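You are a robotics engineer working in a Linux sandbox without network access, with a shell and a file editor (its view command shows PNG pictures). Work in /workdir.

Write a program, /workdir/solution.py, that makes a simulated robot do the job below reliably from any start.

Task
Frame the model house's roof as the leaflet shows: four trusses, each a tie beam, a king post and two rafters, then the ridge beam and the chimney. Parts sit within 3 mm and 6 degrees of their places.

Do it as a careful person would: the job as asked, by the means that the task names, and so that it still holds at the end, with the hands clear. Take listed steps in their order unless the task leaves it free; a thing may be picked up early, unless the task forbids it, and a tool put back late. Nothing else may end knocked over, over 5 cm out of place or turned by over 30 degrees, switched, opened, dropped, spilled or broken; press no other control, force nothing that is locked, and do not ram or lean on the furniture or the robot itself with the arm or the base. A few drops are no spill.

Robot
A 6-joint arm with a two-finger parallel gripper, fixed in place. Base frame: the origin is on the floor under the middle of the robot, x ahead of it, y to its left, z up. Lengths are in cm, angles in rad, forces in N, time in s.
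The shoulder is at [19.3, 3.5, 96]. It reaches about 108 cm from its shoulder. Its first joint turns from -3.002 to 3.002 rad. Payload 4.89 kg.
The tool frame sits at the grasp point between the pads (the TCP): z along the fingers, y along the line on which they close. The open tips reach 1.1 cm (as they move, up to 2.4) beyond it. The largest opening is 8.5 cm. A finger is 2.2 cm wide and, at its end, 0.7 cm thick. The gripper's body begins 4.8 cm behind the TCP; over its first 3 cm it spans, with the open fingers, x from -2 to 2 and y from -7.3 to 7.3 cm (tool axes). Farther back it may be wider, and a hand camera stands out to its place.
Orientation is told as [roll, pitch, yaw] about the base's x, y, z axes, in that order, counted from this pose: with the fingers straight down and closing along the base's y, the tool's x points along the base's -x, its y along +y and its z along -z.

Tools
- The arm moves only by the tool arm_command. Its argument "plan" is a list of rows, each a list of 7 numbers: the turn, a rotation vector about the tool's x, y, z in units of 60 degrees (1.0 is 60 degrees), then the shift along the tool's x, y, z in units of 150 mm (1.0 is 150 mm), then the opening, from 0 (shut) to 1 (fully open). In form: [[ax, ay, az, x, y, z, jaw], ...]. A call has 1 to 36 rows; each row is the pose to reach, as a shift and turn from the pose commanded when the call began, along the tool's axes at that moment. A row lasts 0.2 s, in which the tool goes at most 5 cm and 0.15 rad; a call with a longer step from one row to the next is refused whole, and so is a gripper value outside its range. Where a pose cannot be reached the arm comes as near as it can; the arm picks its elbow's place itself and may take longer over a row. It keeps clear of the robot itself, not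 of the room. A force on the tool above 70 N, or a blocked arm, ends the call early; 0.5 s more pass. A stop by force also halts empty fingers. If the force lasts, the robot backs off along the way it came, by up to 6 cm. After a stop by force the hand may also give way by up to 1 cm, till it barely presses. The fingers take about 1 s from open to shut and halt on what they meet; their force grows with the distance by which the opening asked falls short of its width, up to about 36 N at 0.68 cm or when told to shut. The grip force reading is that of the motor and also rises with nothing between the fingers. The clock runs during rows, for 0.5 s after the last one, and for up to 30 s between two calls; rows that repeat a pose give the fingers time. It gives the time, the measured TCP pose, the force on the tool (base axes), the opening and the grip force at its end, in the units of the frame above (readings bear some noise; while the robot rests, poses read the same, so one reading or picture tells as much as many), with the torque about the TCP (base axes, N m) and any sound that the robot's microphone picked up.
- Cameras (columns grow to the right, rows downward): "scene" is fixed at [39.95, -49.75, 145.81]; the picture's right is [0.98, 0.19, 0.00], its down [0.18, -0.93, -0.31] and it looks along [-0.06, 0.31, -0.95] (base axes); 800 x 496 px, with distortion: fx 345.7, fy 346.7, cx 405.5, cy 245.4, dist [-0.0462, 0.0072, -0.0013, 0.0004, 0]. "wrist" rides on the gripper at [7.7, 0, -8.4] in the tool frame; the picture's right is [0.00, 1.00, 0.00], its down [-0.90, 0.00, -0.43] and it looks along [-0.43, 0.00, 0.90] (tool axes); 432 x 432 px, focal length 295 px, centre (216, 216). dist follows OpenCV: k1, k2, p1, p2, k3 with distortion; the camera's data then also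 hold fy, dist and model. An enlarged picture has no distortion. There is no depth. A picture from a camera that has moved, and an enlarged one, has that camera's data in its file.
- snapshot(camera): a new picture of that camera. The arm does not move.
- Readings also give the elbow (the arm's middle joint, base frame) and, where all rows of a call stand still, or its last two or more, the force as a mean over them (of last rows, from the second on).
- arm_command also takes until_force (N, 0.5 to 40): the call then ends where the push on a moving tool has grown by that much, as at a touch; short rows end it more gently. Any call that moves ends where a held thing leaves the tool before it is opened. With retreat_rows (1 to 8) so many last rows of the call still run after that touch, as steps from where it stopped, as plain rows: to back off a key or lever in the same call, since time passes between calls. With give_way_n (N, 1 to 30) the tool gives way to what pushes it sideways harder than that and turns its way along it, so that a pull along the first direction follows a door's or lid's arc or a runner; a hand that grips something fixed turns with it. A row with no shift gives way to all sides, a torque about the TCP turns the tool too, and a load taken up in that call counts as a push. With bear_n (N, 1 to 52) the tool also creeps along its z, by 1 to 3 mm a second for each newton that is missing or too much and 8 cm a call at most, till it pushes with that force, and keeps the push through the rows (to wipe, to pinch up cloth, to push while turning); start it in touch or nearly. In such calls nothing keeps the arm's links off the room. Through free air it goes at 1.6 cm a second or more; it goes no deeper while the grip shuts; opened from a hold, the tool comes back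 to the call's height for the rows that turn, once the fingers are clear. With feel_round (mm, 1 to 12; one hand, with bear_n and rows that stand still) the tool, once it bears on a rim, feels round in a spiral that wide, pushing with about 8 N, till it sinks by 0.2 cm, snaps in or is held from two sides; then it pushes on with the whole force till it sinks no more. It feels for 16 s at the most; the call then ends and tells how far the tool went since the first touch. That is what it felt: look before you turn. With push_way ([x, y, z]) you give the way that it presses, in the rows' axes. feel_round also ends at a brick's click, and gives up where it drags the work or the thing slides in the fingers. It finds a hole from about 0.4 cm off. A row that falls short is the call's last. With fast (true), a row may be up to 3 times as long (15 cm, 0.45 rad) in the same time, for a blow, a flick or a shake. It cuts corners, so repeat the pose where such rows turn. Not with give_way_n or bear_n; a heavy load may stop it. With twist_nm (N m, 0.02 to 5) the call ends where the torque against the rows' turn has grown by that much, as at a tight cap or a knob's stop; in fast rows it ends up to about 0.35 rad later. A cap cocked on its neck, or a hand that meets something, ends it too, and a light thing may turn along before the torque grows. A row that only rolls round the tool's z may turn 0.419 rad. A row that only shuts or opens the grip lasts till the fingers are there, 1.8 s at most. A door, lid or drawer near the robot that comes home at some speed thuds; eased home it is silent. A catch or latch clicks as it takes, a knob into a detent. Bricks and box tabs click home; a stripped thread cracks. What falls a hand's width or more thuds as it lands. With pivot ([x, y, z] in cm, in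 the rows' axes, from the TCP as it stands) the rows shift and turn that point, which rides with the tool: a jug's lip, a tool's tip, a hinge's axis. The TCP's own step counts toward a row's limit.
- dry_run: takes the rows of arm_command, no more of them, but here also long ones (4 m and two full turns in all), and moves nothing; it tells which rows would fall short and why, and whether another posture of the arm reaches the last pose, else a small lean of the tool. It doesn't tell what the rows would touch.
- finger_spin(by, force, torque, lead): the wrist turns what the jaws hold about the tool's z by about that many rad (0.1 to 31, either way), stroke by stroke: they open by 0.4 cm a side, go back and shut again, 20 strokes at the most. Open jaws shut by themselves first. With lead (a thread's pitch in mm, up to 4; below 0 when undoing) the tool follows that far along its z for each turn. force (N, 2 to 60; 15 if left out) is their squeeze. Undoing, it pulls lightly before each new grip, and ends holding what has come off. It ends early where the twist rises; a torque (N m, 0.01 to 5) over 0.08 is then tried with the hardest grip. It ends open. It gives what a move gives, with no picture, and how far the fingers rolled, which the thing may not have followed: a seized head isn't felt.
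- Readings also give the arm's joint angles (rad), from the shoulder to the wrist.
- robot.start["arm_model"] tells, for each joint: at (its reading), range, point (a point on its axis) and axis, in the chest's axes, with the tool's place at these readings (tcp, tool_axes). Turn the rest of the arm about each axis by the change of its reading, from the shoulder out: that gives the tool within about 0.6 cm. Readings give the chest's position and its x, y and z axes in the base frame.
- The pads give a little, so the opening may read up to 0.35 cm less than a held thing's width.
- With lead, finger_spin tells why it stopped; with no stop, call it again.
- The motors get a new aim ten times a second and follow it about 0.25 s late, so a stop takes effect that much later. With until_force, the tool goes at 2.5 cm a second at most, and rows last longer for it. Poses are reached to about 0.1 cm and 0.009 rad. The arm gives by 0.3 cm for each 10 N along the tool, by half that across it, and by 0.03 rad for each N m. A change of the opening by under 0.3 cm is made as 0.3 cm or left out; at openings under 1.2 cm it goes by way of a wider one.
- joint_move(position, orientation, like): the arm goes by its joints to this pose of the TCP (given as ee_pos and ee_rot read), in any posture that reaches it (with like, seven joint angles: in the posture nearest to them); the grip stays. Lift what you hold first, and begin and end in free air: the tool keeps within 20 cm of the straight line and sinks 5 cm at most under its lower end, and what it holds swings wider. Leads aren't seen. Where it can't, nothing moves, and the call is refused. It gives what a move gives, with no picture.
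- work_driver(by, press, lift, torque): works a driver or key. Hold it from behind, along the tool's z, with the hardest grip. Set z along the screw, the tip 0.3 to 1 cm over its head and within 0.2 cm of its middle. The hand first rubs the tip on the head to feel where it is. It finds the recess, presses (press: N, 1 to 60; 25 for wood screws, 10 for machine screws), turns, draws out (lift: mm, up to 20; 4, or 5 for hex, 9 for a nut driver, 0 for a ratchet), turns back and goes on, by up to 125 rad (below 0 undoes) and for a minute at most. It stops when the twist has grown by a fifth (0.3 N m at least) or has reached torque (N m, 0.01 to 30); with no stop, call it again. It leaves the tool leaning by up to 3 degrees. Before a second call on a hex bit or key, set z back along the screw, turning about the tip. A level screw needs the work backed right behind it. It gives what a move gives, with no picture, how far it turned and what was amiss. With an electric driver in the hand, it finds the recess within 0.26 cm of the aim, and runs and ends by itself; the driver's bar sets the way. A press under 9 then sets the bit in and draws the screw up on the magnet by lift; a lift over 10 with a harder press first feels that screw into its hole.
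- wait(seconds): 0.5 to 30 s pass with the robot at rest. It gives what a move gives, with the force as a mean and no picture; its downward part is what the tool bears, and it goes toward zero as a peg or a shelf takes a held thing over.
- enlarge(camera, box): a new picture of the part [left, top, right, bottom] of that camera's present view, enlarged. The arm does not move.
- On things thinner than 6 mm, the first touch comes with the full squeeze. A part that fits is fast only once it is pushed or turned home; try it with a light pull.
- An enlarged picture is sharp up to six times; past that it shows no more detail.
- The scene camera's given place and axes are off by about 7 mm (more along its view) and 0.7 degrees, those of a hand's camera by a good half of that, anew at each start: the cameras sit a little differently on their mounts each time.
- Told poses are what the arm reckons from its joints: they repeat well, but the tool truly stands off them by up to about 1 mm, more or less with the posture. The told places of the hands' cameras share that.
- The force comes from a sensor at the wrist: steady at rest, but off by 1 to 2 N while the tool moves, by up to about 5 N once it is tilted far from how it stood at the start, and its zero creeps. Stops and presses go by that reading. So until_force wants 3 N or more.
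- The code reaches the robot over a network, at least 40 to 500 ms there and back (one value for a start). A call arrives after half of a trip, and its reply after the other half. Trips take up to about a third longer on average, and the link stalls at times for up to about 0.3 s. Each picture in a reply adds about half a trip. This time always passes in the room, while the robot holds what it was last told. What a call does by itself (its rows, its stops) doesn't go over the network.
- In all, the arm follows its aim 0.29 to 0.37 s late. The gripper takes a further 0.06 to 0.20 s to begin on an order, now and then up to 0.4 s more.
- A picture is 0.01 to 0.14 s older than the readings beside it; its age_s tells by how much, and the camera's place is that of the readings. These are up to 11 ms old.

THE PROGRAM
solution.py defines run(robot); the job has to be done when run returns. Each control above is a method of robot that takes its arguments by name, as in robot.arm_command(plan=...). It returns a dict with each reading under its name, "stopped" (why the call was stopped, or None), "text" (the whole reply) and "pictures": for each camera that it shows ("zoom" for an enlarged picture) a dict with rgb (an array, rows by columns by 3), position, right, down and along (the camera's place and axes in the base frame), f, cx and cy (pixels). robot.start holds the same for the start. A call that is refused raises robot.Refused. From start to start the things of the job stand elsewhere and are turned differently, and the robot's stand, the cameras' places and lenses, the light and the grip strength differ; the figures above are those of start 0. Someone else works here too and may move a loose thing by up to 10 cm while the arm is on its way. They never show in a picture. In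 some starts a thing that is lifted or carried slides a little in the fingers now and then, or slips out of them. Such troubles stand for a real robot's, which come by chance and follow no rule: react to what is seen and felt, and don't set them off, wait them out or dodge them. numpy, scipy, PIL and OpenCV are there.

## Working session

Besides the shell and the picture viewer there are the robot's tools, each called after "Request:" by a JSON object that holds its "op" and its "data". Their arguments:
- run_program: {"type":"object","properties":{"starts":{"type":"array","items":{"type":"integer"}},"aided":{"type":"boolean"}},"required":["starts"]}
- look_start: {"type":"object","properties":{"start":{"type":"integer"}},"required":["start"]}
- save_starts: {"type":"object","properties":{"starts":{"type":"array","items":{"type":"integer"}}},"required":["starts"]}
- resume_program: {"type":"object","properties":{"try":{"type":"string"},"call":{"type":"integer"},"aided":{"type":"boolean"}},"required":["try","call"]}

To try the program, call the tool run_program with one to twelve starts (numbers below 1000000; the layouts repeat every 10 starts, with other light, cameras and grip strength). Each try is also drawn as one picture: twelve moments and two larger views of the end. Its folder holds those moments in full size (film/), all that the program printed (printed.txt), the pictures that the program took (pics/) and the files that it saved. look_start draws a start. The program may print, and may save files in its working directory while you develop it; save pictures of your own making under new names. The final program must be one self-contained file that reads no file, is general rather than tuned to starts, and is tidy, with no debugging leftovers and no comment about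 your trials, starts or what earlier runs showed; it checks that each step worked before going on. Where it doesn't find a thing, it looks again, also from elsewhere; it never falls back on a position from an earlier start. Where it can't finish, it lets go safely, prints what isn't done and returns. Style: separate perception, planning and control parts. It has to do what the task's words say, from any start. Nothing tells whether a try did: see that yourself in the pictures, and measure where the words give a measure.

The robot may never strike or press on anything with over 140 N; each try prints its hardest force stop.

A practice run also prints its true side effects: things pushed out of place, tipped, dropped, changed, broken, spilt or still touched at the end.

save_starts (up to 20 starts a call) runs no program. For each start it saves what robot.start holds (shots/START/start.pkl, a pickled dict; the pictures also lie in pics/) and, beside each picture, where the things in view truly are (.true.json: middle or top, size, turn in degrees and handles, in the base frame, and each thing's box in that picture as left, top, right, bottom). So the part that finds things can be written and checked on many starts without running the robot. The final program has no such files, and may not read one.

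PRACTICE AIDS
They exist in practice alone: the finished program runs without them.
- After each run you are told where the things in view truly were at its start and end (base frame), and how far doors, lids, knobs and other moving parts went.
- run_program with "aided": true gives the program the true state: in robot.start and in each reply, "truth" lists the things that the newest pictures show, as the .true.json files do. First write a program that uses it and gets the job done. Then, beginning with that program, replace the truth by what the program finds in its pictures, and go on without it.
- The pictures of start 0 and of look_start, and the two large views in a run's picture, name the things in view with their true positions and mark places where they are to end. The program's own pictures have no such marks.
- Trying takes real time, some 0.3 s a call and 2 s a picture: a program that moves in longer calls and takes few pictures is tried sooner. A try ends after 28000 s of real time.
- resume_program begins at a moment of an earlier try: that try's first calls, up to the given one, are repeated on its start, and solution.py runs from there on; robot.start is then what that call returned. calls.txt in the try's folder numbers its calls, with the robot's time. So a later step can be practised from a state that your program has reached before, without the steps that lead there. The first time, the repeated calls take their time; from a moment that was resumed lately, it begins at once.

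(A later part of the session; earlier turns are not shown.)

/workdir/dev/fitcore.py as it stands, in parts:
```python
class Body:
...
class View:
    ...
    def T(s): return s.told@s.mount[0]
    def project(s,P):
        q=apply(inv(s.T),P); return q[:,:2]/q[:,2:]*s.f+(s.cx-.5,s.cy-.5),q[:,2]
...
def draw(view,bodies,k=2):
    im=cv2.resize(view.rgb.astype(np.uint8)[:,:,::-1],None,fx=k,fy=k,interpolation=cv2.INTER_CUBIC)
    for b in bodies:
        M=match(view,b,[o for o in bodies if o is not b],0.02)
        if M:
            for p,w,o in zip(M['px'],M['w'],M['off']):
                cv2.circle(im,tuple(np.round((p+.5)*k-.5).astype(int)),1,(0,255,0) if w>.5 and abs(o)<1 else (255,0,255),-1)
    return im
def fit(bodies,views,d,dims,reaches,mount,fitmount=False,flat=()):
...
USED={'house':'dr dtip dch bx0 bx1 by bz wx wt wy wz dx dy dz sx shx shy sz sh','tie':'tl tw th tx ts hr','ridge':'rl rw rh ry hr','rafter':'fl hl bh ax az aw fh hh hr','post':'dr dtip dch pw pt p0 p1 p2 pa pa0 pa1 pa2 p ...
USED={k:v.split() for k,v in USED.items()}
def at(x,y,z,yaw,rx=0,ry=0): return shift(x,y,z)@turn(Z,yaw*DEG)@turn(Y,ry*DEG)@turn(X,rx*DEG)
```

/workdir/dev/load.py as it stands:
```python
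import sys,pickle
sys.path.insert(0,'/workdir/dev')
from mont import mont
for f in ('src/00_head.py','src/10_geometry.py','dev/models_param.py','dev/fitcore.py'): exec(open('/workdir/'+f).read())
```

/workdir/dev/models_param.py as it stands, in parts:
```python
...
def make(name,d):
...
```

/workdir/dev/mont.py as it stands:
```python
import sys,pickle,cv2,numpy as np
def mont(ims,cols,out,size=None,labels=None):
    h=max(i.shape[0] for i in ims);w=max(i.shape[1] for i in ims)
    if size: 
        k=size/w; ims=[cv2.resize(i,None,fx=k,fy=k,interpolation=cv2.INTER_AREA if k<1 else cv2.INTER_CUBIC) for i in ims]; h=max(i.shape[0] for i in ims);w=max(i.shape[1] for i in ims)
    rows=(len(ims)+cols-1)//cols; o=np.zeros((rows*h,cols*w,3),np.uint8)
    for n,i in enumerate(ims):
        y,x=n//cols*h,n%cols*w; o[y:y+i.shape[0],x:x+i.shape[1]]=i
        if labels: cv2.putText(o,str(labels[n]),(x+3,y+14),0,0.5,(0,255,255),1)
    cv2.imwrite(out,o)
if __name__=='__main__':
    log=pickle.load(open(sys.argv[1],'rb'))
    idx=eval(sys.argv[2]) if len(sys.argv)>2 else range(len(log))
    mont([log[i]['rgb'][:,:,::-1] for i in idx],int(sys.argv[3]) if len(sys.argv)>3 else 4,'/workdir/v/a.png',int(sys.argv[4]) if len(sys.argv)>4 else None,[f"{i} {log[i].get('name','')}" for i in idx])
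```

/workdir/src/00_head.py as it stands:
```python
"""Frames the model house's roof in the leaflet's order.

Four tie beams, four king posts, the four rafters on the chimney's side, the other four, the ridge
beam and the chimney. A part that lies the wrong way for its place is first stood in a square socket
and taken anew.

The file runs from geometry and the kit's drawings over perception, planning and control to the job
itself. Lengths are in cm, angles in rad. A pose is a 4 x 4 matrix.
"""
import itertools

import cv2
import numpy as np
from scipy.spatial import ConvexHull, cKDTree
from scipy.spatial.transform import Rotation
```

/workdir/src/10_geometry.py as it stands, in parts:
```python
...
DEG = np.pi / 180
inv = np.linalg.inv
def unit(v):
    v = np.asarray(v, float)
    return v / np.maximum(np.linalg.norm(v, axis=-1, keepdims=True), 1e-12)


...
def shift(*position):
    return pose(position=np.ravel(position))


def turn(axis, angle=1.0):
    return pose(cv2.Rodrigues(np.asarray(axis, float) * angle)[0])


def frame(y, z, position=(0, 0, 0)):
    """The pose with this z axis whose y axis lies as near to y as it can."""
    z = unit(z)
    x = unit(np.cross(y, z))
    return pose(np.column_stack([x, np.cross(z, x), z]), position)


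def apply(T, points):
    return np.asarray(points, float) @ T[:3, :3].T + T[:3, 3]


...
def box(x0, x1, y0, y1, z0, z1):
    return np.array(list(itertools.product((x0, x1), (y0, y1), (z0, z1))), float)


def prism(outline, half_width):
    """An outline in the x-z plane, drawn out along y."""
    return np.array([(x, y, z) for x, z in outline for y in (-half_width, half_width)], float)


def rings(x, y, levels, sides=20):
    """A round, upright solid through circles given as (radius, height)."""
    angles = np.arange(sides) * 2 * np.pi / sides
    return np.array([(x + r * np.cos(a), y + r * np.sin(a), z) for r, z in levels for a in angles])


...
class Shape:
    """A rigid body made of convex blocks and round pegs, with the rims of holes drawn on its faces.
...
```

View /workdir/v/a.png

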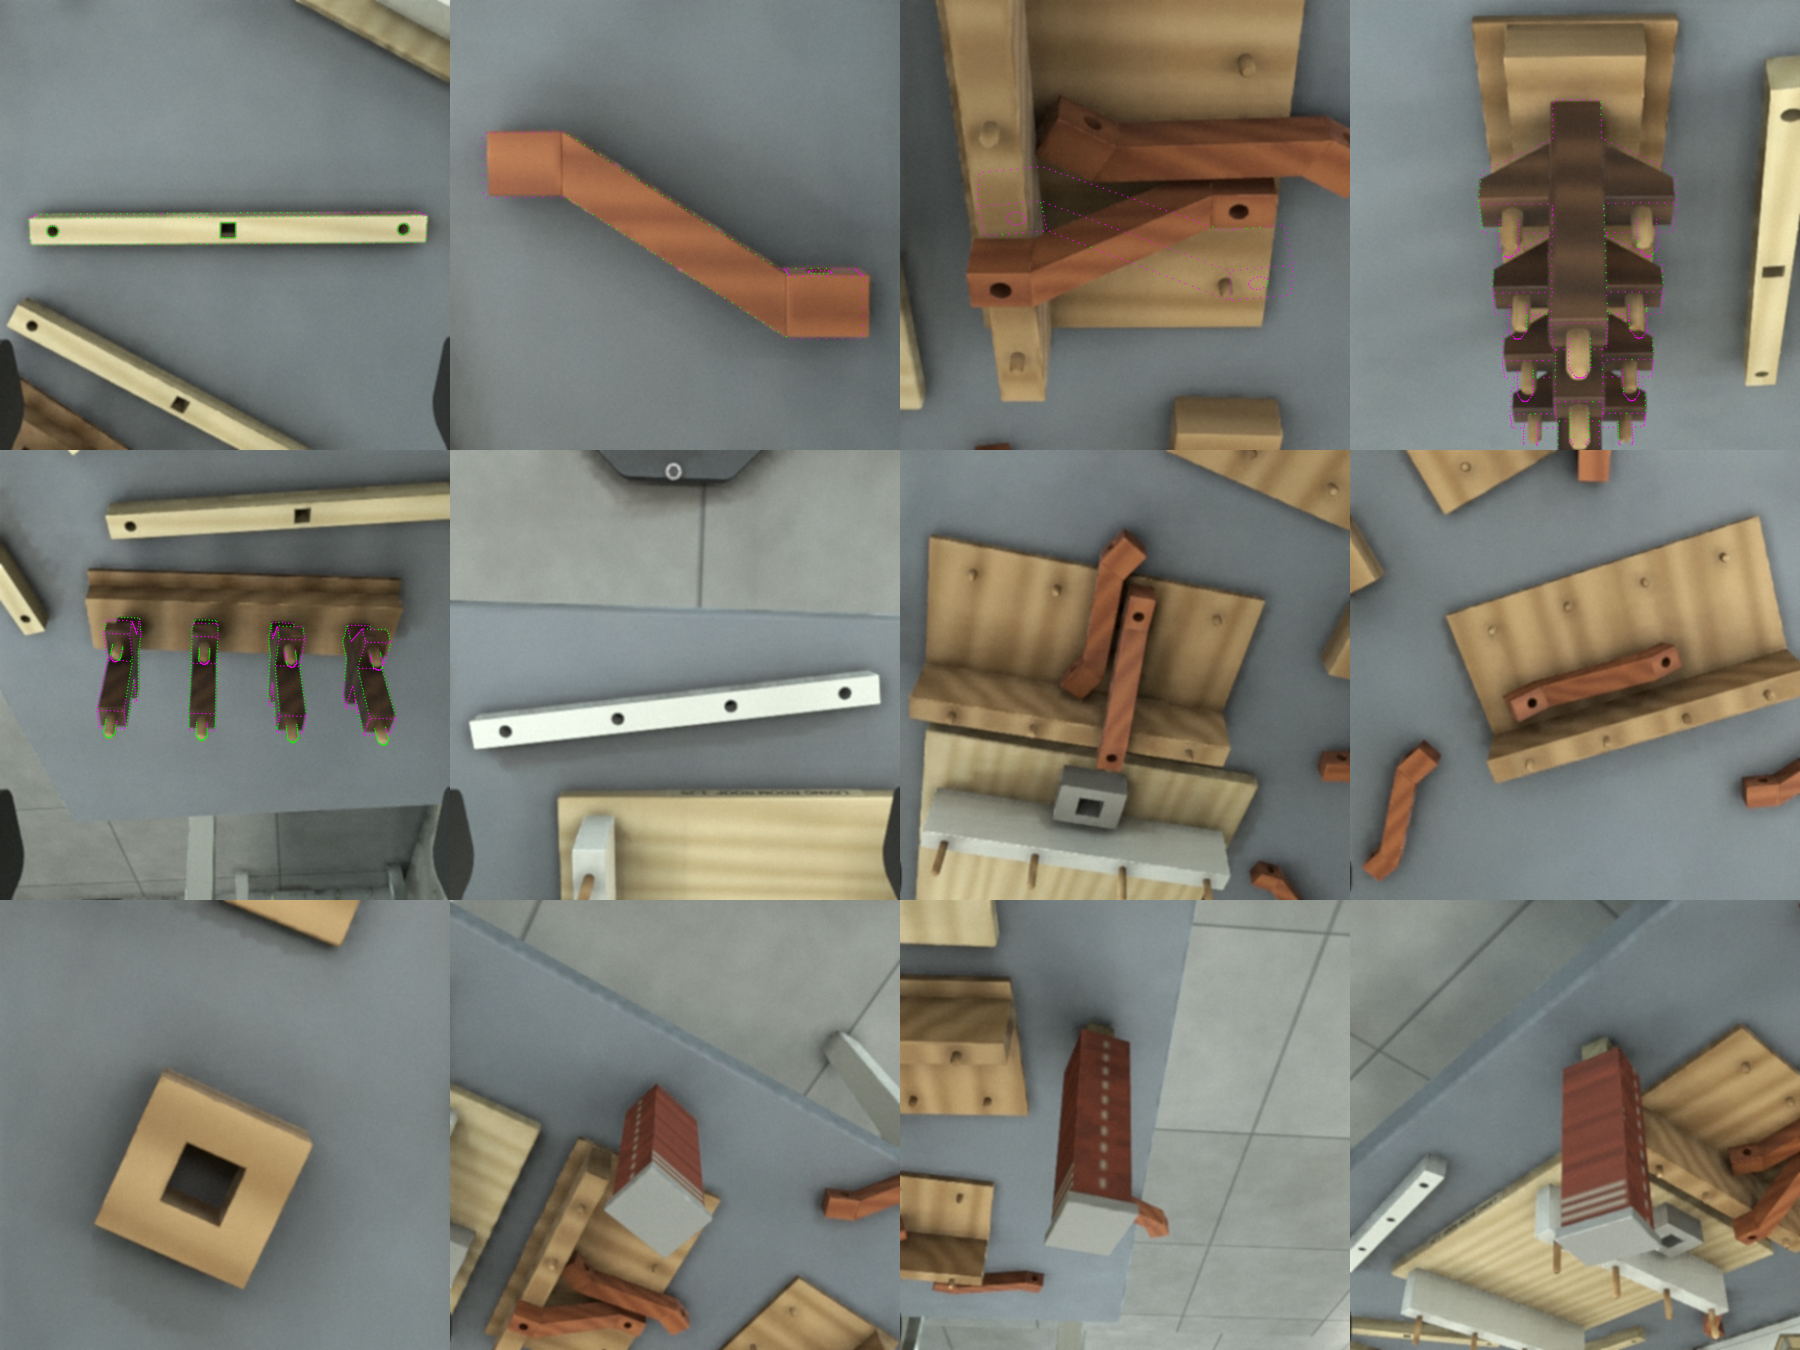

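```bash
cd /workdir; export OMP_NUM_THREADS=1 OPENBLAS_NUM_THREADS=1; cat > dev/f3.py <<'E'
exec(open('/workdir/dev/load.py').read())
log=pickle.load(open('/workdir/runs/008_start27/log.pkl','rb')); d,mount,hT=pickle.load(open('/workdir/dev/s2.pkl','rb'))
V=[View(p,mount) for p in log]
def bp(v,u,w,z,k=450/432):
    r=v.T[:3,:3]@[(u/k-v.cx)/v.f,(w/k-v.cy)/v.f,1]; return v.T[:3,3]+r*(z-v.T[2,3])/r[2]
def ang(a,b): return np.arctan2(*(b-a)[1::-1])/DEG
r=Body('rafter',make('rafter',d),at(51.3,64.1,74.7,35+180,-90))
fit([r],V[16:19],d,[],[.4,.3,.2,.1],mount)
r2=Body('rafter',make('rafter',d),at(23,64.3,77.2,138+180))
fit([r2],V[19:21],d,[],[.4,.3,.2,.1],mount)
for v in V[16:19]: v.only=['rafter']
fit([r,r2],V[16:21],d,USED['rafter'],[.2,.2,.1,.1,.1,.05,.05],mount)
ps=[Body('post',make('post',d),at(61.1+i*3.76,13.3+i*2.84,74.6,-53)) for i in range(4)]
d.update(pa0=2.5,pa1=3.6,pa2=4.5,pdz=5.7,p1=8.6)
for p in ps: p.fixz=1
fit(ps,V[12:16],d,'pa0 pa1 pa2 pdz p1 p0'.split(),[.4,.3,.3,.2,.2,.1],mount,flat=['post'])
fit(ps,V[12:16],d,USED['post'],[.1,.1,.05,.05],mount)
st=Body('stand',make('stand',d),at(61.1+1.5*3.76,13.3+1.5*2.84,74.05,-53)); st.fixz=1
d.update(qx=2.7,qy=9.1,qbx=1.9,qby=8.9,qbz=1.8)
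fit([st],V[12:16],d,USED['stand'],[.5,.4,.3,.2,.2,.1,.1],mount,flat=['stand'])
a,b=bp(V[7],55,281,75.4),bp(V[7],395,243,75.4)
rg=Body('ridge',make('ridge',d),at(*((a+b)/2-[0,0,.7]),ang(a,b)))
fit([rg],V[7:10],d,USED['ridge'],[.4,.3,.2,.1,.1,.05],mount,flat=['ridge'])
a,b=bp(V[24],189,243,76),bp(V[24],246,268,76); c=bp(V[24],204,285,76)
ho=Body('holder',make('holder',d),at(c[0],c[1],74.05,ang(a,b))); ho.fixz=1
fit([ho],V[24:27],d,USED['holder'],[.5,.4,.3,.2,.1,.1,.05],mount,flat=['holder'])
a,b=bp(V[22],142,180,74.6),bp(V[22],373,106,74.6); th=ang(a,b)
c=(a+b)/2; a2,b2=bp(V[22],179,313,78.2),bp(V[22],420,244,78.2); c2=(a2+b2)/2; print(np.linalg.norm(a-b),np.linalg.norm(a2-b2),np.linalg.norm((c2-c)[:2]))
rk=Body('rack',make('rack',d),at(*((c+c2)/2)[:2],74.05,ang(c,c2))); rk.fixz=1
d.update(kx0=-4.9,kx1=5,ky=8.8,kw0=2.8,kw1=4.5,kwy=8.8,kwz=4.2)
fit([rk],V[22:24],d,USED['rack'],[.6,.5,.4,.3,.2,.1,.1,.05],mount,flat=['rack'])
def tri(L):
    A=0;B=0
    for v,u,w in L:
        r=unit(bp(v,u,w,0)-v.T[:3,3]); M=np.eye(3)-np.outer(r,r); A=A+M; B=B+M@v.T[:3,3]
    return np.linalg.solve(A,B)
c=tri([(V[27],208,308),(V[28],190,327),(V[29],252,332)]); print('cap',c)
cs=[bp(V[27],*q,c[2]) for q in((155,303),(199,262),(261,320),(217,357))]; print([np.linalg.norm(cs[i]-cs[i-1]) for i in range(4)])
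d.update(ccz=c[2]-74.05,cz=c[2]-74.55)
ch=Body('chimney',make('chimney',d),at(c[0],c[1],74.05,ang(cs[0],cs[1]))); ch.fixz=1
d.update(ccx=np.linalg.norm(cs[1]-cs[0])/2,ccy=np.linalg.norm(cs[1]-cs[2])/2); d.update(cx=d['ccx']-.2,cy=d['ccy']-.2)
fit([ch],V[27:30],d,USED['chimney'],[.4,.4,.3,.2,.1,.1,.05],mount,flat=['chimney'])
ims=[draw(V[17],[r]),draw(V[19],[r2]),draw(V[12],ps+[st]),draw(V[13],ps+[st]),draw(V[14],ps+[st]),draw(V[8],[rg]),draw(V[22],[rk]),draw(V[23],[rk]),draw(V[25],[ho])]+[draw(V[i],[ch]) for i in (27,28,29)]
mont(ims,4,'/workdir/v/a.png',450)
pickle.dump((d,mount,hT),open('/workdir/dev/s3.pkl','wb'))
E
time python3 dev/f3.py
```

```text
rms 1.34 5 {}
   rafter [51.26 64.06 74.73] [ -91.2    -1.51 -146.41]
rms 0.62 262 {}
   rafter [23.02 64.38 77.13] [  0.22   0.26 -41.7 ]
rms 0.29 268 {'fl': 2.098, 'hl': 1.86, 'bh': 1.544, 'ax': 4.793, 'az': 2.553, 'aw': 0.708, 'fh': 1.202, 'hh': 0.95, 'hr': 0.318}
   rafter [51.18 64.   74.78] [ -93.69   -1.37 -146.33]
   rafter [23.   64.4  77.14] [ -0.38  -0.39 -42.16]
rms 0.63 1431 {'pa0': 2.804, 'pa1': 4.095, 'pa2': 4.724, 'pdz': 5.908, 'p1': 8.515, 'p0': 1.161}
   post [61.15 13.28 74.6 ] [  0.     0.   -52.62]
   post [64.88 16.14 74.6 ] [  0.     0.   -52.39]
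   post [68.61 18.99 74.6 ] [  0.    0.  -52.4]
   post [72.34 21.85 74.6 ] [  0.     0.   -52.65]
rms 0.43 1614 {'dr': 0.283, 'dtip': 0.14, 'dch': 0.21, 'pw': 0.738, 'pt': 0.684, 'p0': 1.186, 'p1': 8.506, 'p2': 9.78, 'pa': 2.689, 'pa0': 2.816, 'pa1': 4.078, 'pa2': 4.723, 'pdx': 1.81, 'pdz': 5.902}
   post [61.13 13.29 74.6 ] [ 2.000e-02  1.700e-01 -5.259e+01]
   post [64.87 16.14 74.6 ] [ 2.000e-02  1.200e-01 -5.249e+01]
   post [68.6 19.  74.6] [ 3.000e-02  1.100e-01 -5.259e+01]
   post [72.33 21.88 74.6 ] [  0.13   0.23 -52.44]
rms 0.73 272 {'qx': 2.959, 'qy': 9.322, 'qz': 0.252, 'qbx': 2.007, 'qby': 8.942, 'qbz': 1.63}
   stand [66.81 17.59 74.05] [ -0.     0.   -52.62]
rms 0.3 547 {'rl': 10.168, 'rw': 0.773, 'rh': 0.756, 'ry': 6.011, 'hr': 0.324}
   ridge [32.53 33.04 74.76] [ -0.     0.   143.44]
rms 0.47 328 {'ox': 2.203, 'oy': 2.206, 'oz': 1.858, 'oh': 0.873}
   holder [29.56 77.67 74.05] [ -0.    0.  135.1]
14.183801213632421 14.275415284786046 7.440494012315315
rms 0.39 415 {'kx0': -5.213, 'kx1': 4.848, 'ky': 9.296, 'kz': 0.417, 'kw0': 2.984, 'kw1': 4.568, 'kwy': 9.291, 'kwz': 4.011, 'kp': 4.728, 'kpx0': -3.516, 'kpx1': 3.8, 'kpz': 0.509, 'kpr': 0.096}
   rack [11.81 77.38 74.05] [  0.    -0.   127.18]
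cap [13.16612095 50.93210393 86.65744401]
[np.float64(4.2491030194075226), np.float64(3.02002200587848), np.float64(4.268823887043225), np.float64(3.007479562988594)]
rms 0.46 395 {'ct': 0.793, 'ctz': 1.914, 'cx': 1.368, 'cy': 1.776, 'cz': 12.519, 'ccx': 1.69, 'ccy': 2.132, 'ccz': 12.612}
   chimney [13.24 51.08 74.05] [  -0.      0.   -150.21]
real	0m17.831s
user	0m17.367s
sys	0m0.265s
```

View /workdir/v/a.png

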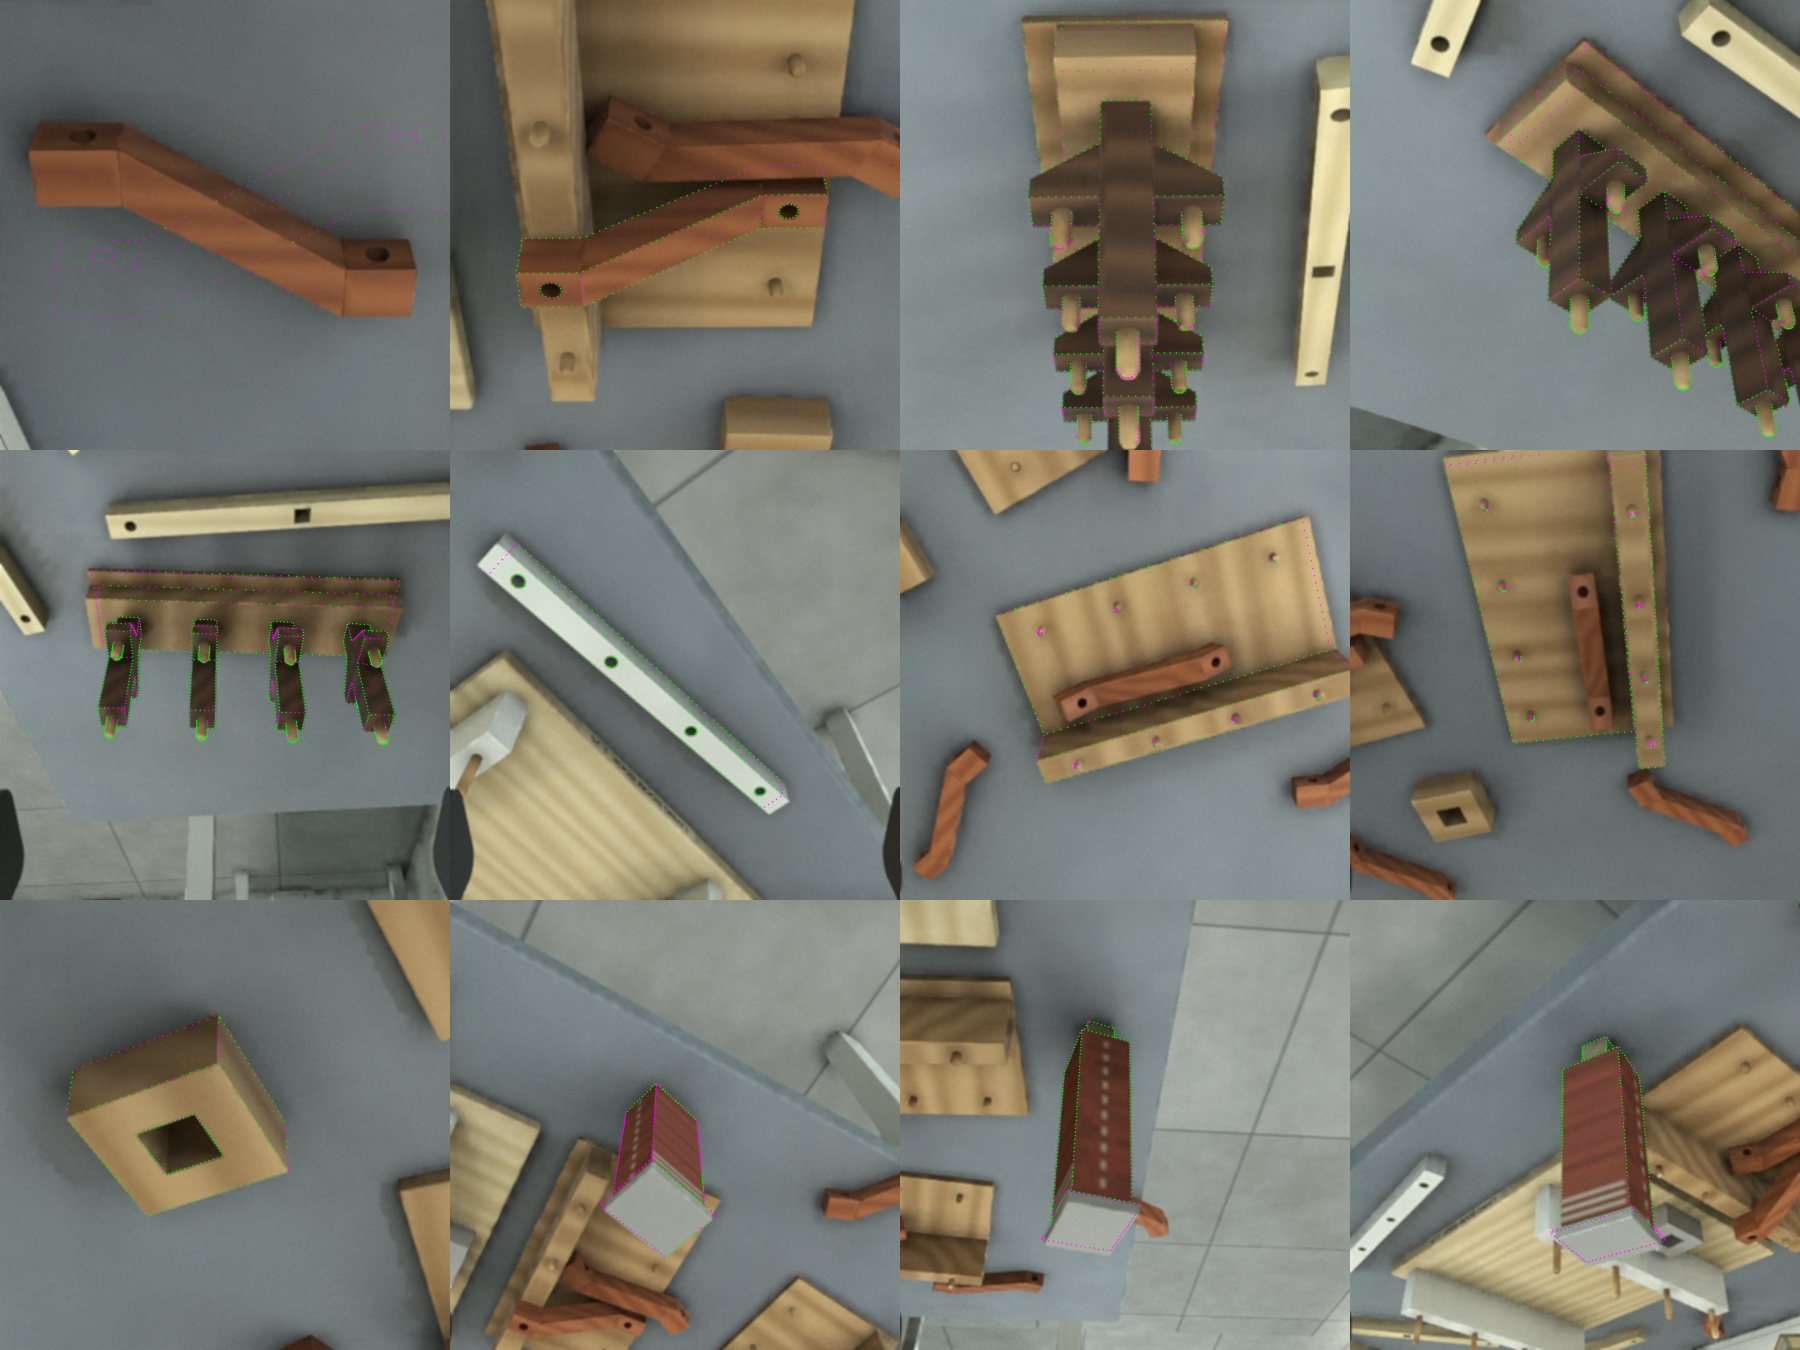

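```bash
cd /workdir; export OMP_NUM_THREADS=1 OPENBLAS_NUM_THREADS=1; cat > dev/f4.py <<'E'
exec(open('/workdir/dev/load.py').read())
log=pickle.load(open('/workdir/runs/008_start27/log.pkl','rb')); d,mount,hT=pickle.load(open('/workdir/dev/s3.pkl','rb'))
V=[View(p,mount) for p in log]
r=Body('rafter',make('rafter',d),at(51.3,64.1,74.7,35,90)@turn(Y,np.pi))
rb=Body('rafter',make('rafter',d),at(51.3,64.1,74.7,35,90))
fit([r],V[16:19],d,[],[.4,.3,.2,.1],mount)
fit([rb],V[16:19],d,[],[.4,.3,.2,.1],mount)
r2=Body('rafter',make('rafter',d),at(23,64.4,77.14,-42))
fit([r,r2],V[16:21],d,USED['rafter'],[.2,.2,.1,.1,.1,.05,.05],mount)
print(r.T.round(2))
d.update(rl=10.7,rw=.75,rh=.75)
rg=Body('ridge',make('ridge',d),at(32.53,33.04,74.76,143.44))
fit([rg],V[7:10],d,USED['ridge'],[.3,.2,.1,.1,.05],mount,flat=['ridge'])
rk=Body('rack',make('rack',d),at(11.81,77.38,74.05,127.18)); rk.fixz=1
d.update(ky=9.5,kwy=9.5,kz=.55,kpr=.2)
fit([rk],V[22:24],d,[k for k in USED['rack'] if k!='kpr'],[.4,.3,.2,.1,.1,.05],mount,flat=['rack'])
st=Body('stand',make('stand',d),at(66.73,17.58,74.05,-52.55)); st.fixz=1
ps=[Body('post',make('post',d),at(61.13+i*3.735,13.29+i*2.86,74.6,-52.55)) for i in range(4)]
d.update(qx=3,qy=9.4,qz=.55,qbx=2,qby=9.4,qbz=1.75)
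fit([st]+ps,V[12:16],d,USED['stand'],[.2,.2,.1,.1],mount,flat=['stand'])
ch=Body('chimney',make('chimney',d),at(13.24,51.08,74.05,-150.2)); ch.fixz=1
d.update(ccz=13.0,cz=12.4,ccx=1.55,ccy=2.0)
fit([ch],V[27:30],d,USED['chimney'],[.3,.3,.2,.1,.1,.05],mount,flat=['chimney'])
ims=[draw(V[17],[r]),draw(V[14],ps+[st]),draw(V[8],[rg]),draw(V[22],[rk]),draw(V[23],[rk])]+[draw(V[i],[ch]) for i in (27,28,29)]
mont(ims,4,'/workdir/v/a.png',450)
pickle.dump((d,mount,hT),open('/workdir/dev/s4.pkl','wb'))
E
time python3 dev/f4.py
```

```text
rms 0.87 319 {}
   rafter [51.34 64.17 74.62] [  89.02    0.55 -145.41]
rms 1.07 246 {}
   rafter [51.2  64.03 74.65] [90.59 -0.36 34.63]
rms 0.48 521 {'fl': 2.106, 'hl': 1.867, 'bh': 1.591, 'ax': 4.779, 'az': 2.606, 'aw': 0.696, 'fh': 1.189, 'hh': 0.964, 'hr': 0.317}
   rafter [51.33 64.16 74.64] [  89.71    0.25 -144.89]
   rafter [23.01 64.4  77.12] [  0.55   0.09 -41.68]
[[-8.200e-01 -0.000e+00 -5.800e-01  5.133e+01]
 [-5.800e-01 -1.000e-02  8.200e-01  6.416e+01]
 [-0.000e+00  1.000e+00  1.000e-02  7.464e+01]
 [ 0.000e+00  0.000e+00  0.000e+00  1.000e+00]]
rms 0.3 596 {'rl': 10.841, 'rw': 0.772, 'rh': 0.759, 'ry': 6.011, 'hr': 0.324}
   ridge [32.52 33.04 74.76] [ -0.     0.   143.43]
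rms 0.43 409 {'kx0': -5.192, 'kx1': 4.869, 'ky': 9.489, 'kz': 0.421, 'kw0': 3.007, 'kw1': 4.59, 'kwy': 9.472, 'kwz': 4.006, 'kp': 4.684, 'kpx0': -3.561, 'kpx1': 3.753, 'kpz': 0.749}
   rack [11.67 77.25 74.05] [  0.    -0.   127.16]
rms 0.47 2068 {'qx': 2.996, 'qy': 9.498, 'qz': 0.239, 'qbx': 2.005, 'qby': 9.493, 'qbz': 1.668}
   stand [66.74 17.57 74.05] [ -0.     0.   -52.54]
   post [61.12 13.29 74.62] [ 1.000e-02  1.400e-01 -5.248e+01]
   post [64.87 16.14 74.61] [ 4.00e-02  8.00e-02 -5.25e+01]
   post [68.6  19.01 74.6 ] [ 4.000e-02  1.300e-01 -5.255e+01]
   post [72.34 21.88 74.58] [  0.14   0.22 -52.38]
rms 0.3 486 {'ct': 0.793, 'ctz': 1.916, 'cx': 1.368, 'cy': 1.776, 'cz': 12.43, 'ccx': 1.598, 'ccy': 1.991, 'ccz': 12.961}
   chimney [13.24 51.08 74.05] [  -0.      0.   -150.22]
real	0m10.228s
user	0m9.912s
sys	0m0.285s
```

View /workdir/v/a.png

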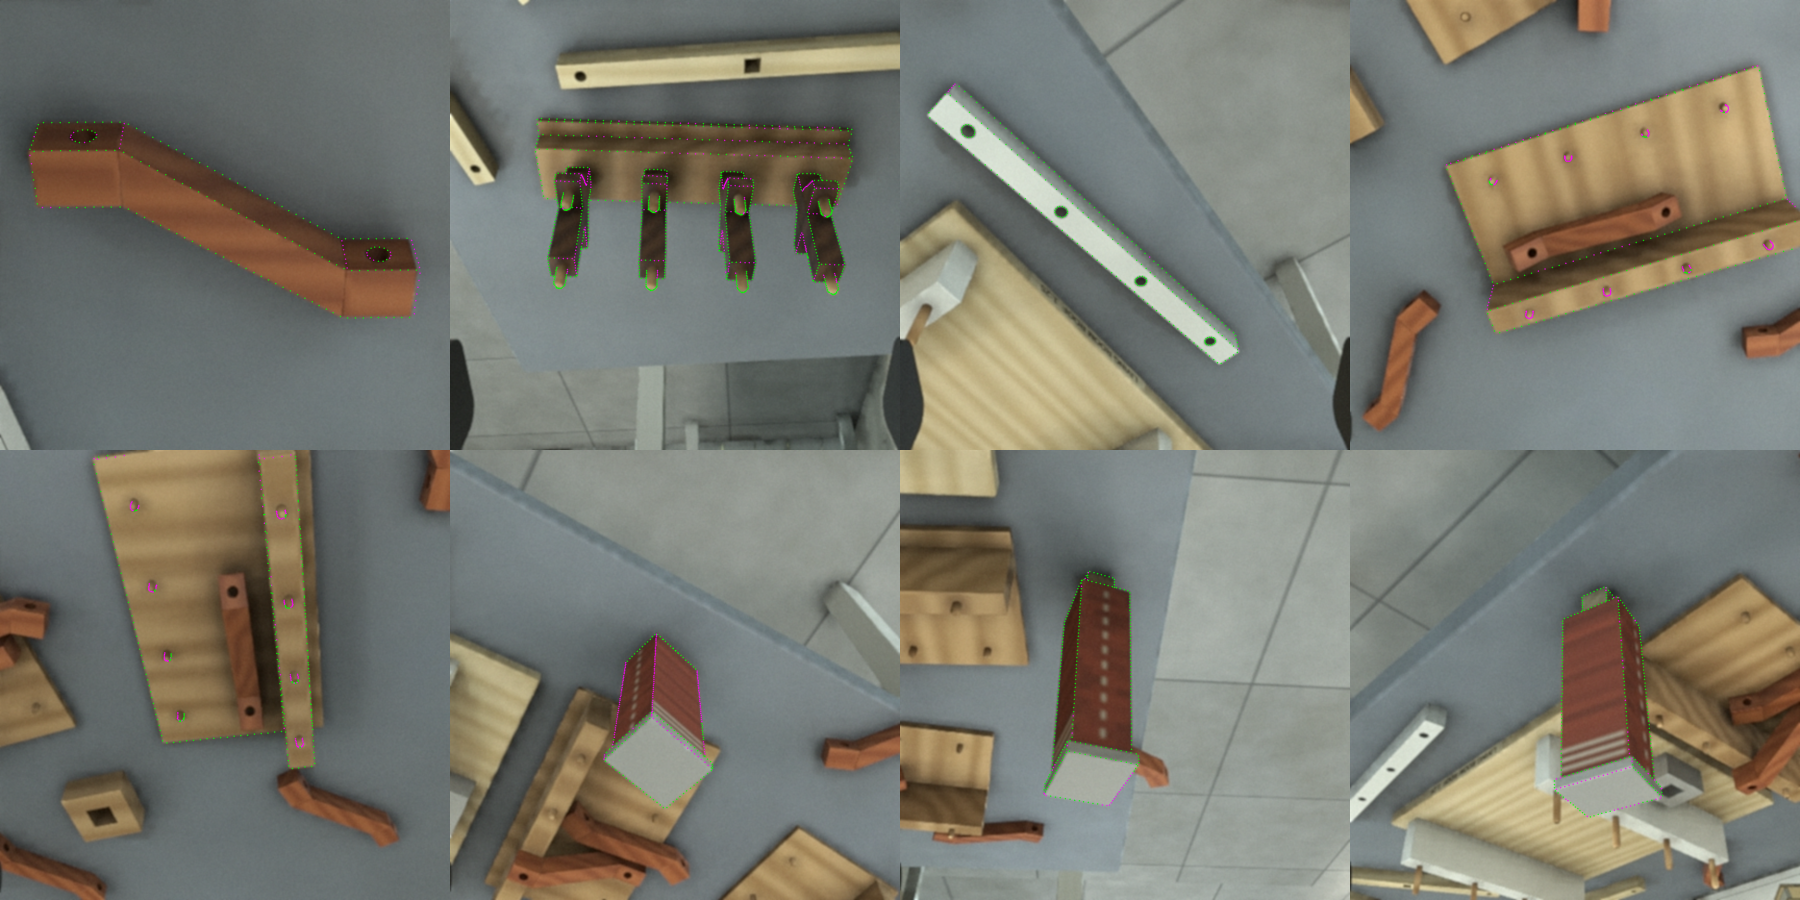

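```bash
cd /workdir
cat > src/20_kit.py <<'E'

# ======================================================================================================
# The kit: what its pieces look like, how they can rest and where they belong
# ======================================================================================================

TRUSS_Y = (-9.0, -3.0, 3.0, 9.0)
WALL_X, WALL_TOP, WALL_DOWEL_TOP = 9.2, 5.0, 7.7
SOCKET_X, SOCKET_TOP, HOLDER_TOP, SOCKET_DEPTH = -12.4, 3.0, 2.0, 2.0
POST_TENON, POST_ARM_TOP, POST_ARM_X, POST_TOP = 1.2, 4.75, 1.8, 8.5
POST_PITCH, STAND_TOP, RACK_PLATE = 4.7, 1.8, 0.6
RAFTER_END, RAFTER_TOP, RAFTER_BLOCK = 4.775, 2.6, 1.6
FOOT_KNEE, HEAD_KNEE = RAFTER_END - 2.1, -RAFTER_END + 1.85
FOOT_HOLE, HEAD_HOLE = RAFTER_END - 1.2, -RAFTER_END + 0.95
RAFTER_RISE = 2 * RAFTER_TOP - RAFTER_BLOCK
RAFTER_SLOPE = np.arctan2(RAFTER_RISE, FOOT_KNEE - HEAD_KNEE)
CHIMNEY_TENON = 1.95


def dowel(x, y, z0, z1, radius=0.28):
    return rings(x, y, [(radius, z0), (radius, z1 - 0.22), (radius / 2, z1)])


def round_hole(x, z, side, radius=0.32):
    return rings(x, 0, [(radius, z)], 16), side * Z


def square_hole(x, z, side, half):
    return np.array([(x + a * half, b * half, z) for a, b in ((-1, -1), (1, -1), (1, 1), (-1, 1))]), side * Z


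def house_shape():
    """Origin on the table midway between the walls; the chimney's socket lies towards -x."""
    walls = [box(x - 0.8, x + 0.8, -10.5, 10.5, 1, WALL_TOP) for x in (-WALL_X, WALL_X)]
    socket = box(SOCKET_X - 1.7, SOCKET_X + 1.7, -2.2, 2.2, 1, SOCKET_TOP)
    dowels = [dowel(x, y, WALL_TOP, WALL_DOWEL_TOP) for x in (-WALL_X, WALL_X) for y in TRUSS_Y]
    return Shape([box(-15, 11.5, -11.5, 11.5, 0, 1), *walls, socket], dowels,
                 [square_hole(SOCKET_X, SOCKET_TOP, 1, 0.84)], 0.37)


def tie_shape():
    rims = [rim for s in (1, -1) for rim in (round_hole(-WALL_X, 0.7 * s, s, 0.31), round_hole(WALL_X, 0.7 * s, s, 0.31),
                                             square_hole(0, 0.7 * s, s, 0.41))]
    return Shape([box(-10.4, 10.4, -0.7, 0.7, -0.7, 0.7)], rims=rims, spacing=0.37)


def ridge_shape():
    rims = [round_hole(x, 0.75 * s, s, 0.33) for s in (1, -1) for x in TRUSS_Y]
    return Shape([box(-10.8, 10.8, -0.75, 0.75, -0.75, 0.75)], rims=rims, spacing=0.37)


def post_shape():
    """Origin at the end of the tenon; the arms reach along x."""
    arms = [prism([(0.74 * s, 2.8), (2.7 * s, 4.1), (2.7 * s, POST_ARM_TOP), (0.74 * s, POST_ARM_TOP)], 0.7)
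            for s in (-1, 1)]
    dowels = [dowel(0, 0, POST_TOP, 9.8)] + [dowel(s * POST_ARM_X, 0, POST_ARM_TOP, 5.92) for s in (-1, 1)]
    return Shape([box(-0.74, 0.74, -0.7, 0.7, POST_TENON, POST_TOP), *arms,
                  box(-0.38, 0.38, -0.38, 0.38, 0, POST_TENON)], dowels)


def rafter_shape():
    """Origin in the middle; the foot, which is the longer block, lies towards +x and -z."""
    low, high, block = -RAFTER_TOP, RAFTER_TOP, RAFTER_BLOCK
    bar = prism([(FOOT_KNEE, low), (FOOT_KNEE, low + block), (HEAD_KNEE, high), (HEAD_KNEE, high - block)], 0.7)
    rims = [round_hole(FOOT_HOLE, low, -1), round_hole(FOOT_HOLE, low + block, 1),
            round_hole(HEAD_HOLE, high, 1), round_hole(HEAD_HOLE, high - block, -1)]
    return Shape([box(FOOT_KNEE, RAFTER_END, -0.7, 0.7, low, low + block), bar,
                  box(-RAFTER_END, HEAD_KNEE, -0.7, 0.7, high - block, high)], rims=rims, spacing=0.19)


def chimney_shape():
    """Origin at the end of the tenon; the broad sides face along x."""
    return Shape([box(-1.38, 1.38, -1.78, 1.78, CHIMNEY_TENON, 12.45), box(-1.6, 1.6, -2, 2, 12.45, 13),
                  box(-0.8, 0.8, -0.8, 0.8, 0, CHIMNEY_TENON)])


def rack_shape():
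    pins = [dowel(x, (i - 1.5) * POST_PITCH, z, z + 0.6, 0.2) for i in range(4) for x, z in ((-3.4, RACK_PLATE), (3.95, 4.2))]
    return Shape([box(-5.03, 5.03, -9.5, 9.5, 0, RACK_PLATE), box(3.16, 4.75, -9.5, 9.5, RACK_PLATE, 4.2)], pins, spacing=0.37)


def stand_shape():
    return Shape([box(-3, 3, -9.5, 9.5, 0, 0.4), box(-2, 2, -9.5, 9.5, 0.4, STAND_TOP)], spacing=0.37)


def holder_shape():
    return Shape([box(-2.2, 2.2, -2.2, 2.2, 0, HOLDER_TOP)], rims=[square_hole(0, HOLDER_TOP, 1, 0.87)])


SHAPES = {"house": house_shape(), "tie": tie_shape(), "ridge": ridge_shape(), "post": post_shape(),
          "rafter": rafter_shape(), "chimney": chimney_shape(), "rack": rack_shape(), "stand": stand_shape(),
          "holder": holder_shape()}


class Body:
    """One thing in the room."""

    def __init__(self, kind, T, shape=None):
        self.kind, self.T, self.shape = kind, T, shape or SHAPES[kind]

    @property
    def middle(self):
        return apply(self.T, self.shape.centre)


# The hand, in the tool frame

def fingertip(gap):
    """How far the tips reach beyond the TCP."""
    return min(2.4, 1.1 + np.sqrt(5.715 ** 2 - (gap / 2 - 0.46) ** 2) - 4.28)


def hand_boxes(gap):
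    """Boxes that enclose the hand, as (pose, half sizes); those of the fingers stand on the +y side only."""
    def upright(x, y0, y1, z0, z1):
        return shift(0, (y0 + y1) / 2, (z0 + z1) / 2), np.array([x, (y1 - y0) / 2, (z1 - z0) / 2])

    def link(a, b, x, radius):
        a, b = np.r_[0, a], np.r_[0, b]
        return frame(np.cross(b - a, X), b - a, (a + b) / 2), np.array([x, radius, np.linalg.norm(b - a) / 2 + 0.7 * radius])

    side, tip = gap / 2, fingertip(gap)
    swing = np.arctan2(3.76, 4.3) - np.arcsin((side - 0.46) / 5.715)
    knuckle = (3.06 + 3.15 * np.cos(swing) + 0.41 * np.sin(swing), -8.32 + 3.15 * np.sin(swing) - 0.41 * np.cos(swing))
    heel, root = (side + 2.55, tip - 5.05), (side + 0.8, tip - 4.45)
    return [upright(1.1, side, side + 0.7, tip - 3.8, tip), upright(0.8, side + 0.7, side + 1.35, tip - 4.4, tip - 0.7),
            link(root, heel, 1.35, 0.65), link(heel, knuckle, 1.4, 0.7), link((1.27, -7.67), root, 1.95, 0.6),
            upright(2.0, -4.0, 4.0, -7.8, -4.8), upright(3.8, -4.3, 4.3, -14.2, -7.4),
            (shift(8.2, 0, -9.5) @ turn(Y, -0.445), np.array([1.6, 1.6, 1.6])),
            (shift(5.4, 0, -11.0) @ turn(Y, -0.445), np.array([2.2, 0.7, 0.7]))]


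def hand_shape(gap, margin):
    corners = [apply(T, box(*np.outer(half + margin, (-1, 1)).ravel())) for T, half in hand_boxes(gap)[:6]]
    return Shape(corners + [points * (1, -1, 1) for points in corners[:5]], spacing=0.5)

E
cat > dev/g1.py <<'E'
import sys,pickle
sys.path.insert(0,'/workdir/dev')
from mont import mont
import time; t0=time.time()
for f in ('src/00_head.py','src/10_geometry.py','src/20_kit.py','dev/fitcore.py'): exec(open('/workdir/'+f).read())
print(time.time()-t0)
log=pickle.load(open('/workdir/runs/007_start2/log.pkl','rb')); mount=[np.eye(4)]
ims=[]
for i in (1,3,9,10,2,4,6):
    p=log[i]; v=View(p,mount); k=1 if p['rgb'].shape[1]>500 else 499/432
    im=cv2.resize(np.clip(p['rgb'][:,:,::-1]*1.0,0,255).astype(np.uint8),None,fx=k,fy=k)
    im=(255*(im/255.)**0.6).astype(np.uint8)
    for T,h in hand_boxes(p['gap']):
        for s in(1,-1):
            c=apply(T,box(*np.outer(h,(-1,1)).ravel()))*(1,s,1); px,z=v.project(apply(p['tool'],c))
            if z.min()<1: continue
            for a in range(8):
                for b in (1,2,4):
                    if not a&b: cv2.line(im,tuple((px[a]*k).round().astype(int)),tuple((px[a|b]*k).round().astype(int)),(0,255,0),1)
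    ims.append(im[:,200:699] if k==1 else im)
mont(ims,4,'/workdir/v/a.png',470)
E
python3 dev/g1.py
```

```text
0.632899284362793
```

View /workdir/v/a.png

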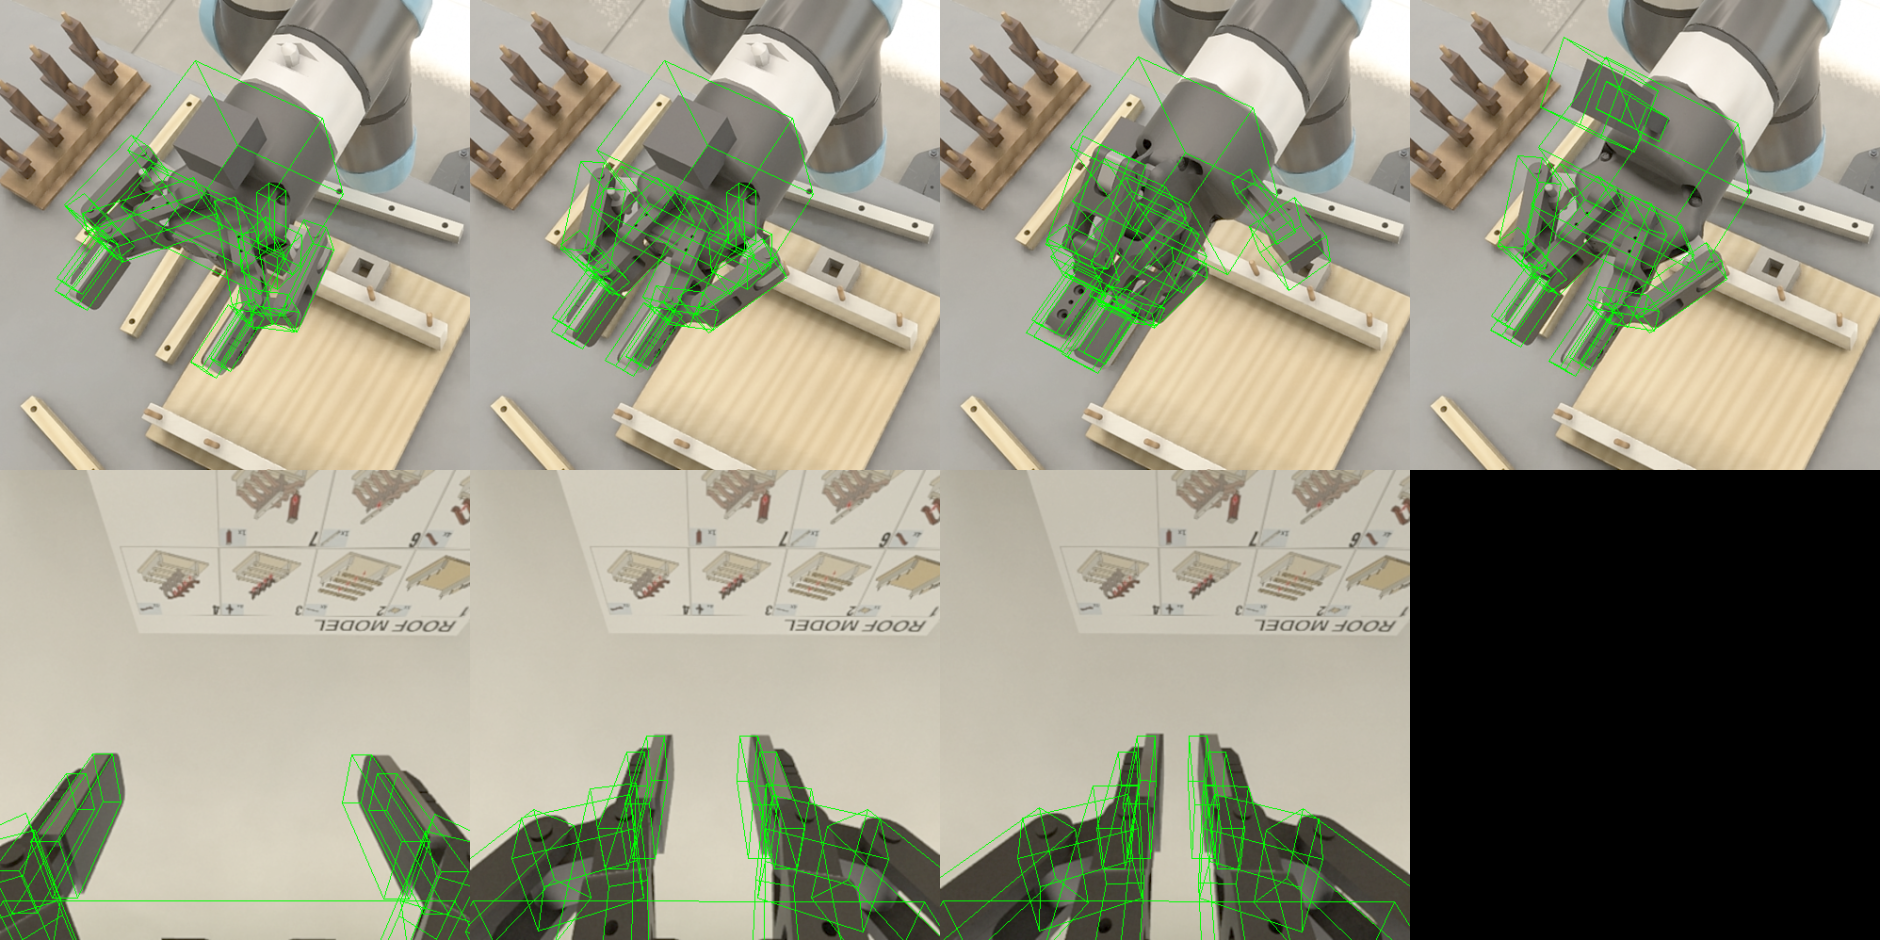

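```bash
cd /workdir; cat > dev/g2.py <<'E'
import sys,pickle
sys.path.insert(0,'/workdir/dev')
from mont import mont
for f in ('src/00_head.py','src/10_geometry.py','src/20_kit.py','dev/fitcore.py'): exec(open('/workdir/'+f).read())
log=pickle.load(open('/workdir/runs/007_start2/log.pkl','rb')); mount=[np.eye(4)]
def hit(i,u,w):
    v=View(log[i],mount); T=inv(log[i]['tool'])@v.T
    r=T[:3,:3]@[(u-v.cx)/v.f,(w-v.cy)/v.f,1]; p=T[:3,3]+r*(0.3-T[1,3])/r[1]; return p.round(2), (np.linalg.norm(p-T[:3,3])/v.f).round(4)
print('cube2',hit(1,432,152),'cube1',hit(10,415,102), 'cube1 side',hit(9,575,255))
ims=[cv2.resize((255*(log[i]['rgb'][40:330,330:620,::-1]/255.)**.6).astype(np.uint8),None,fx=2,fy=2) for i in (1,9,10)]
mont(ims,3,'/workdir/v/a.png')
E
python3 dev/g2.py
```

```text
cube2 (array([-4.27,  0.3 , -9.9 ]), np.float64(0.059)) cube1 (array([  7.23,   0.3 , -10.38]), np.float64(0.0557)) cube1 side (array([ 8.25,  0.3 , -9.71]), np.float64(0.0584))
```

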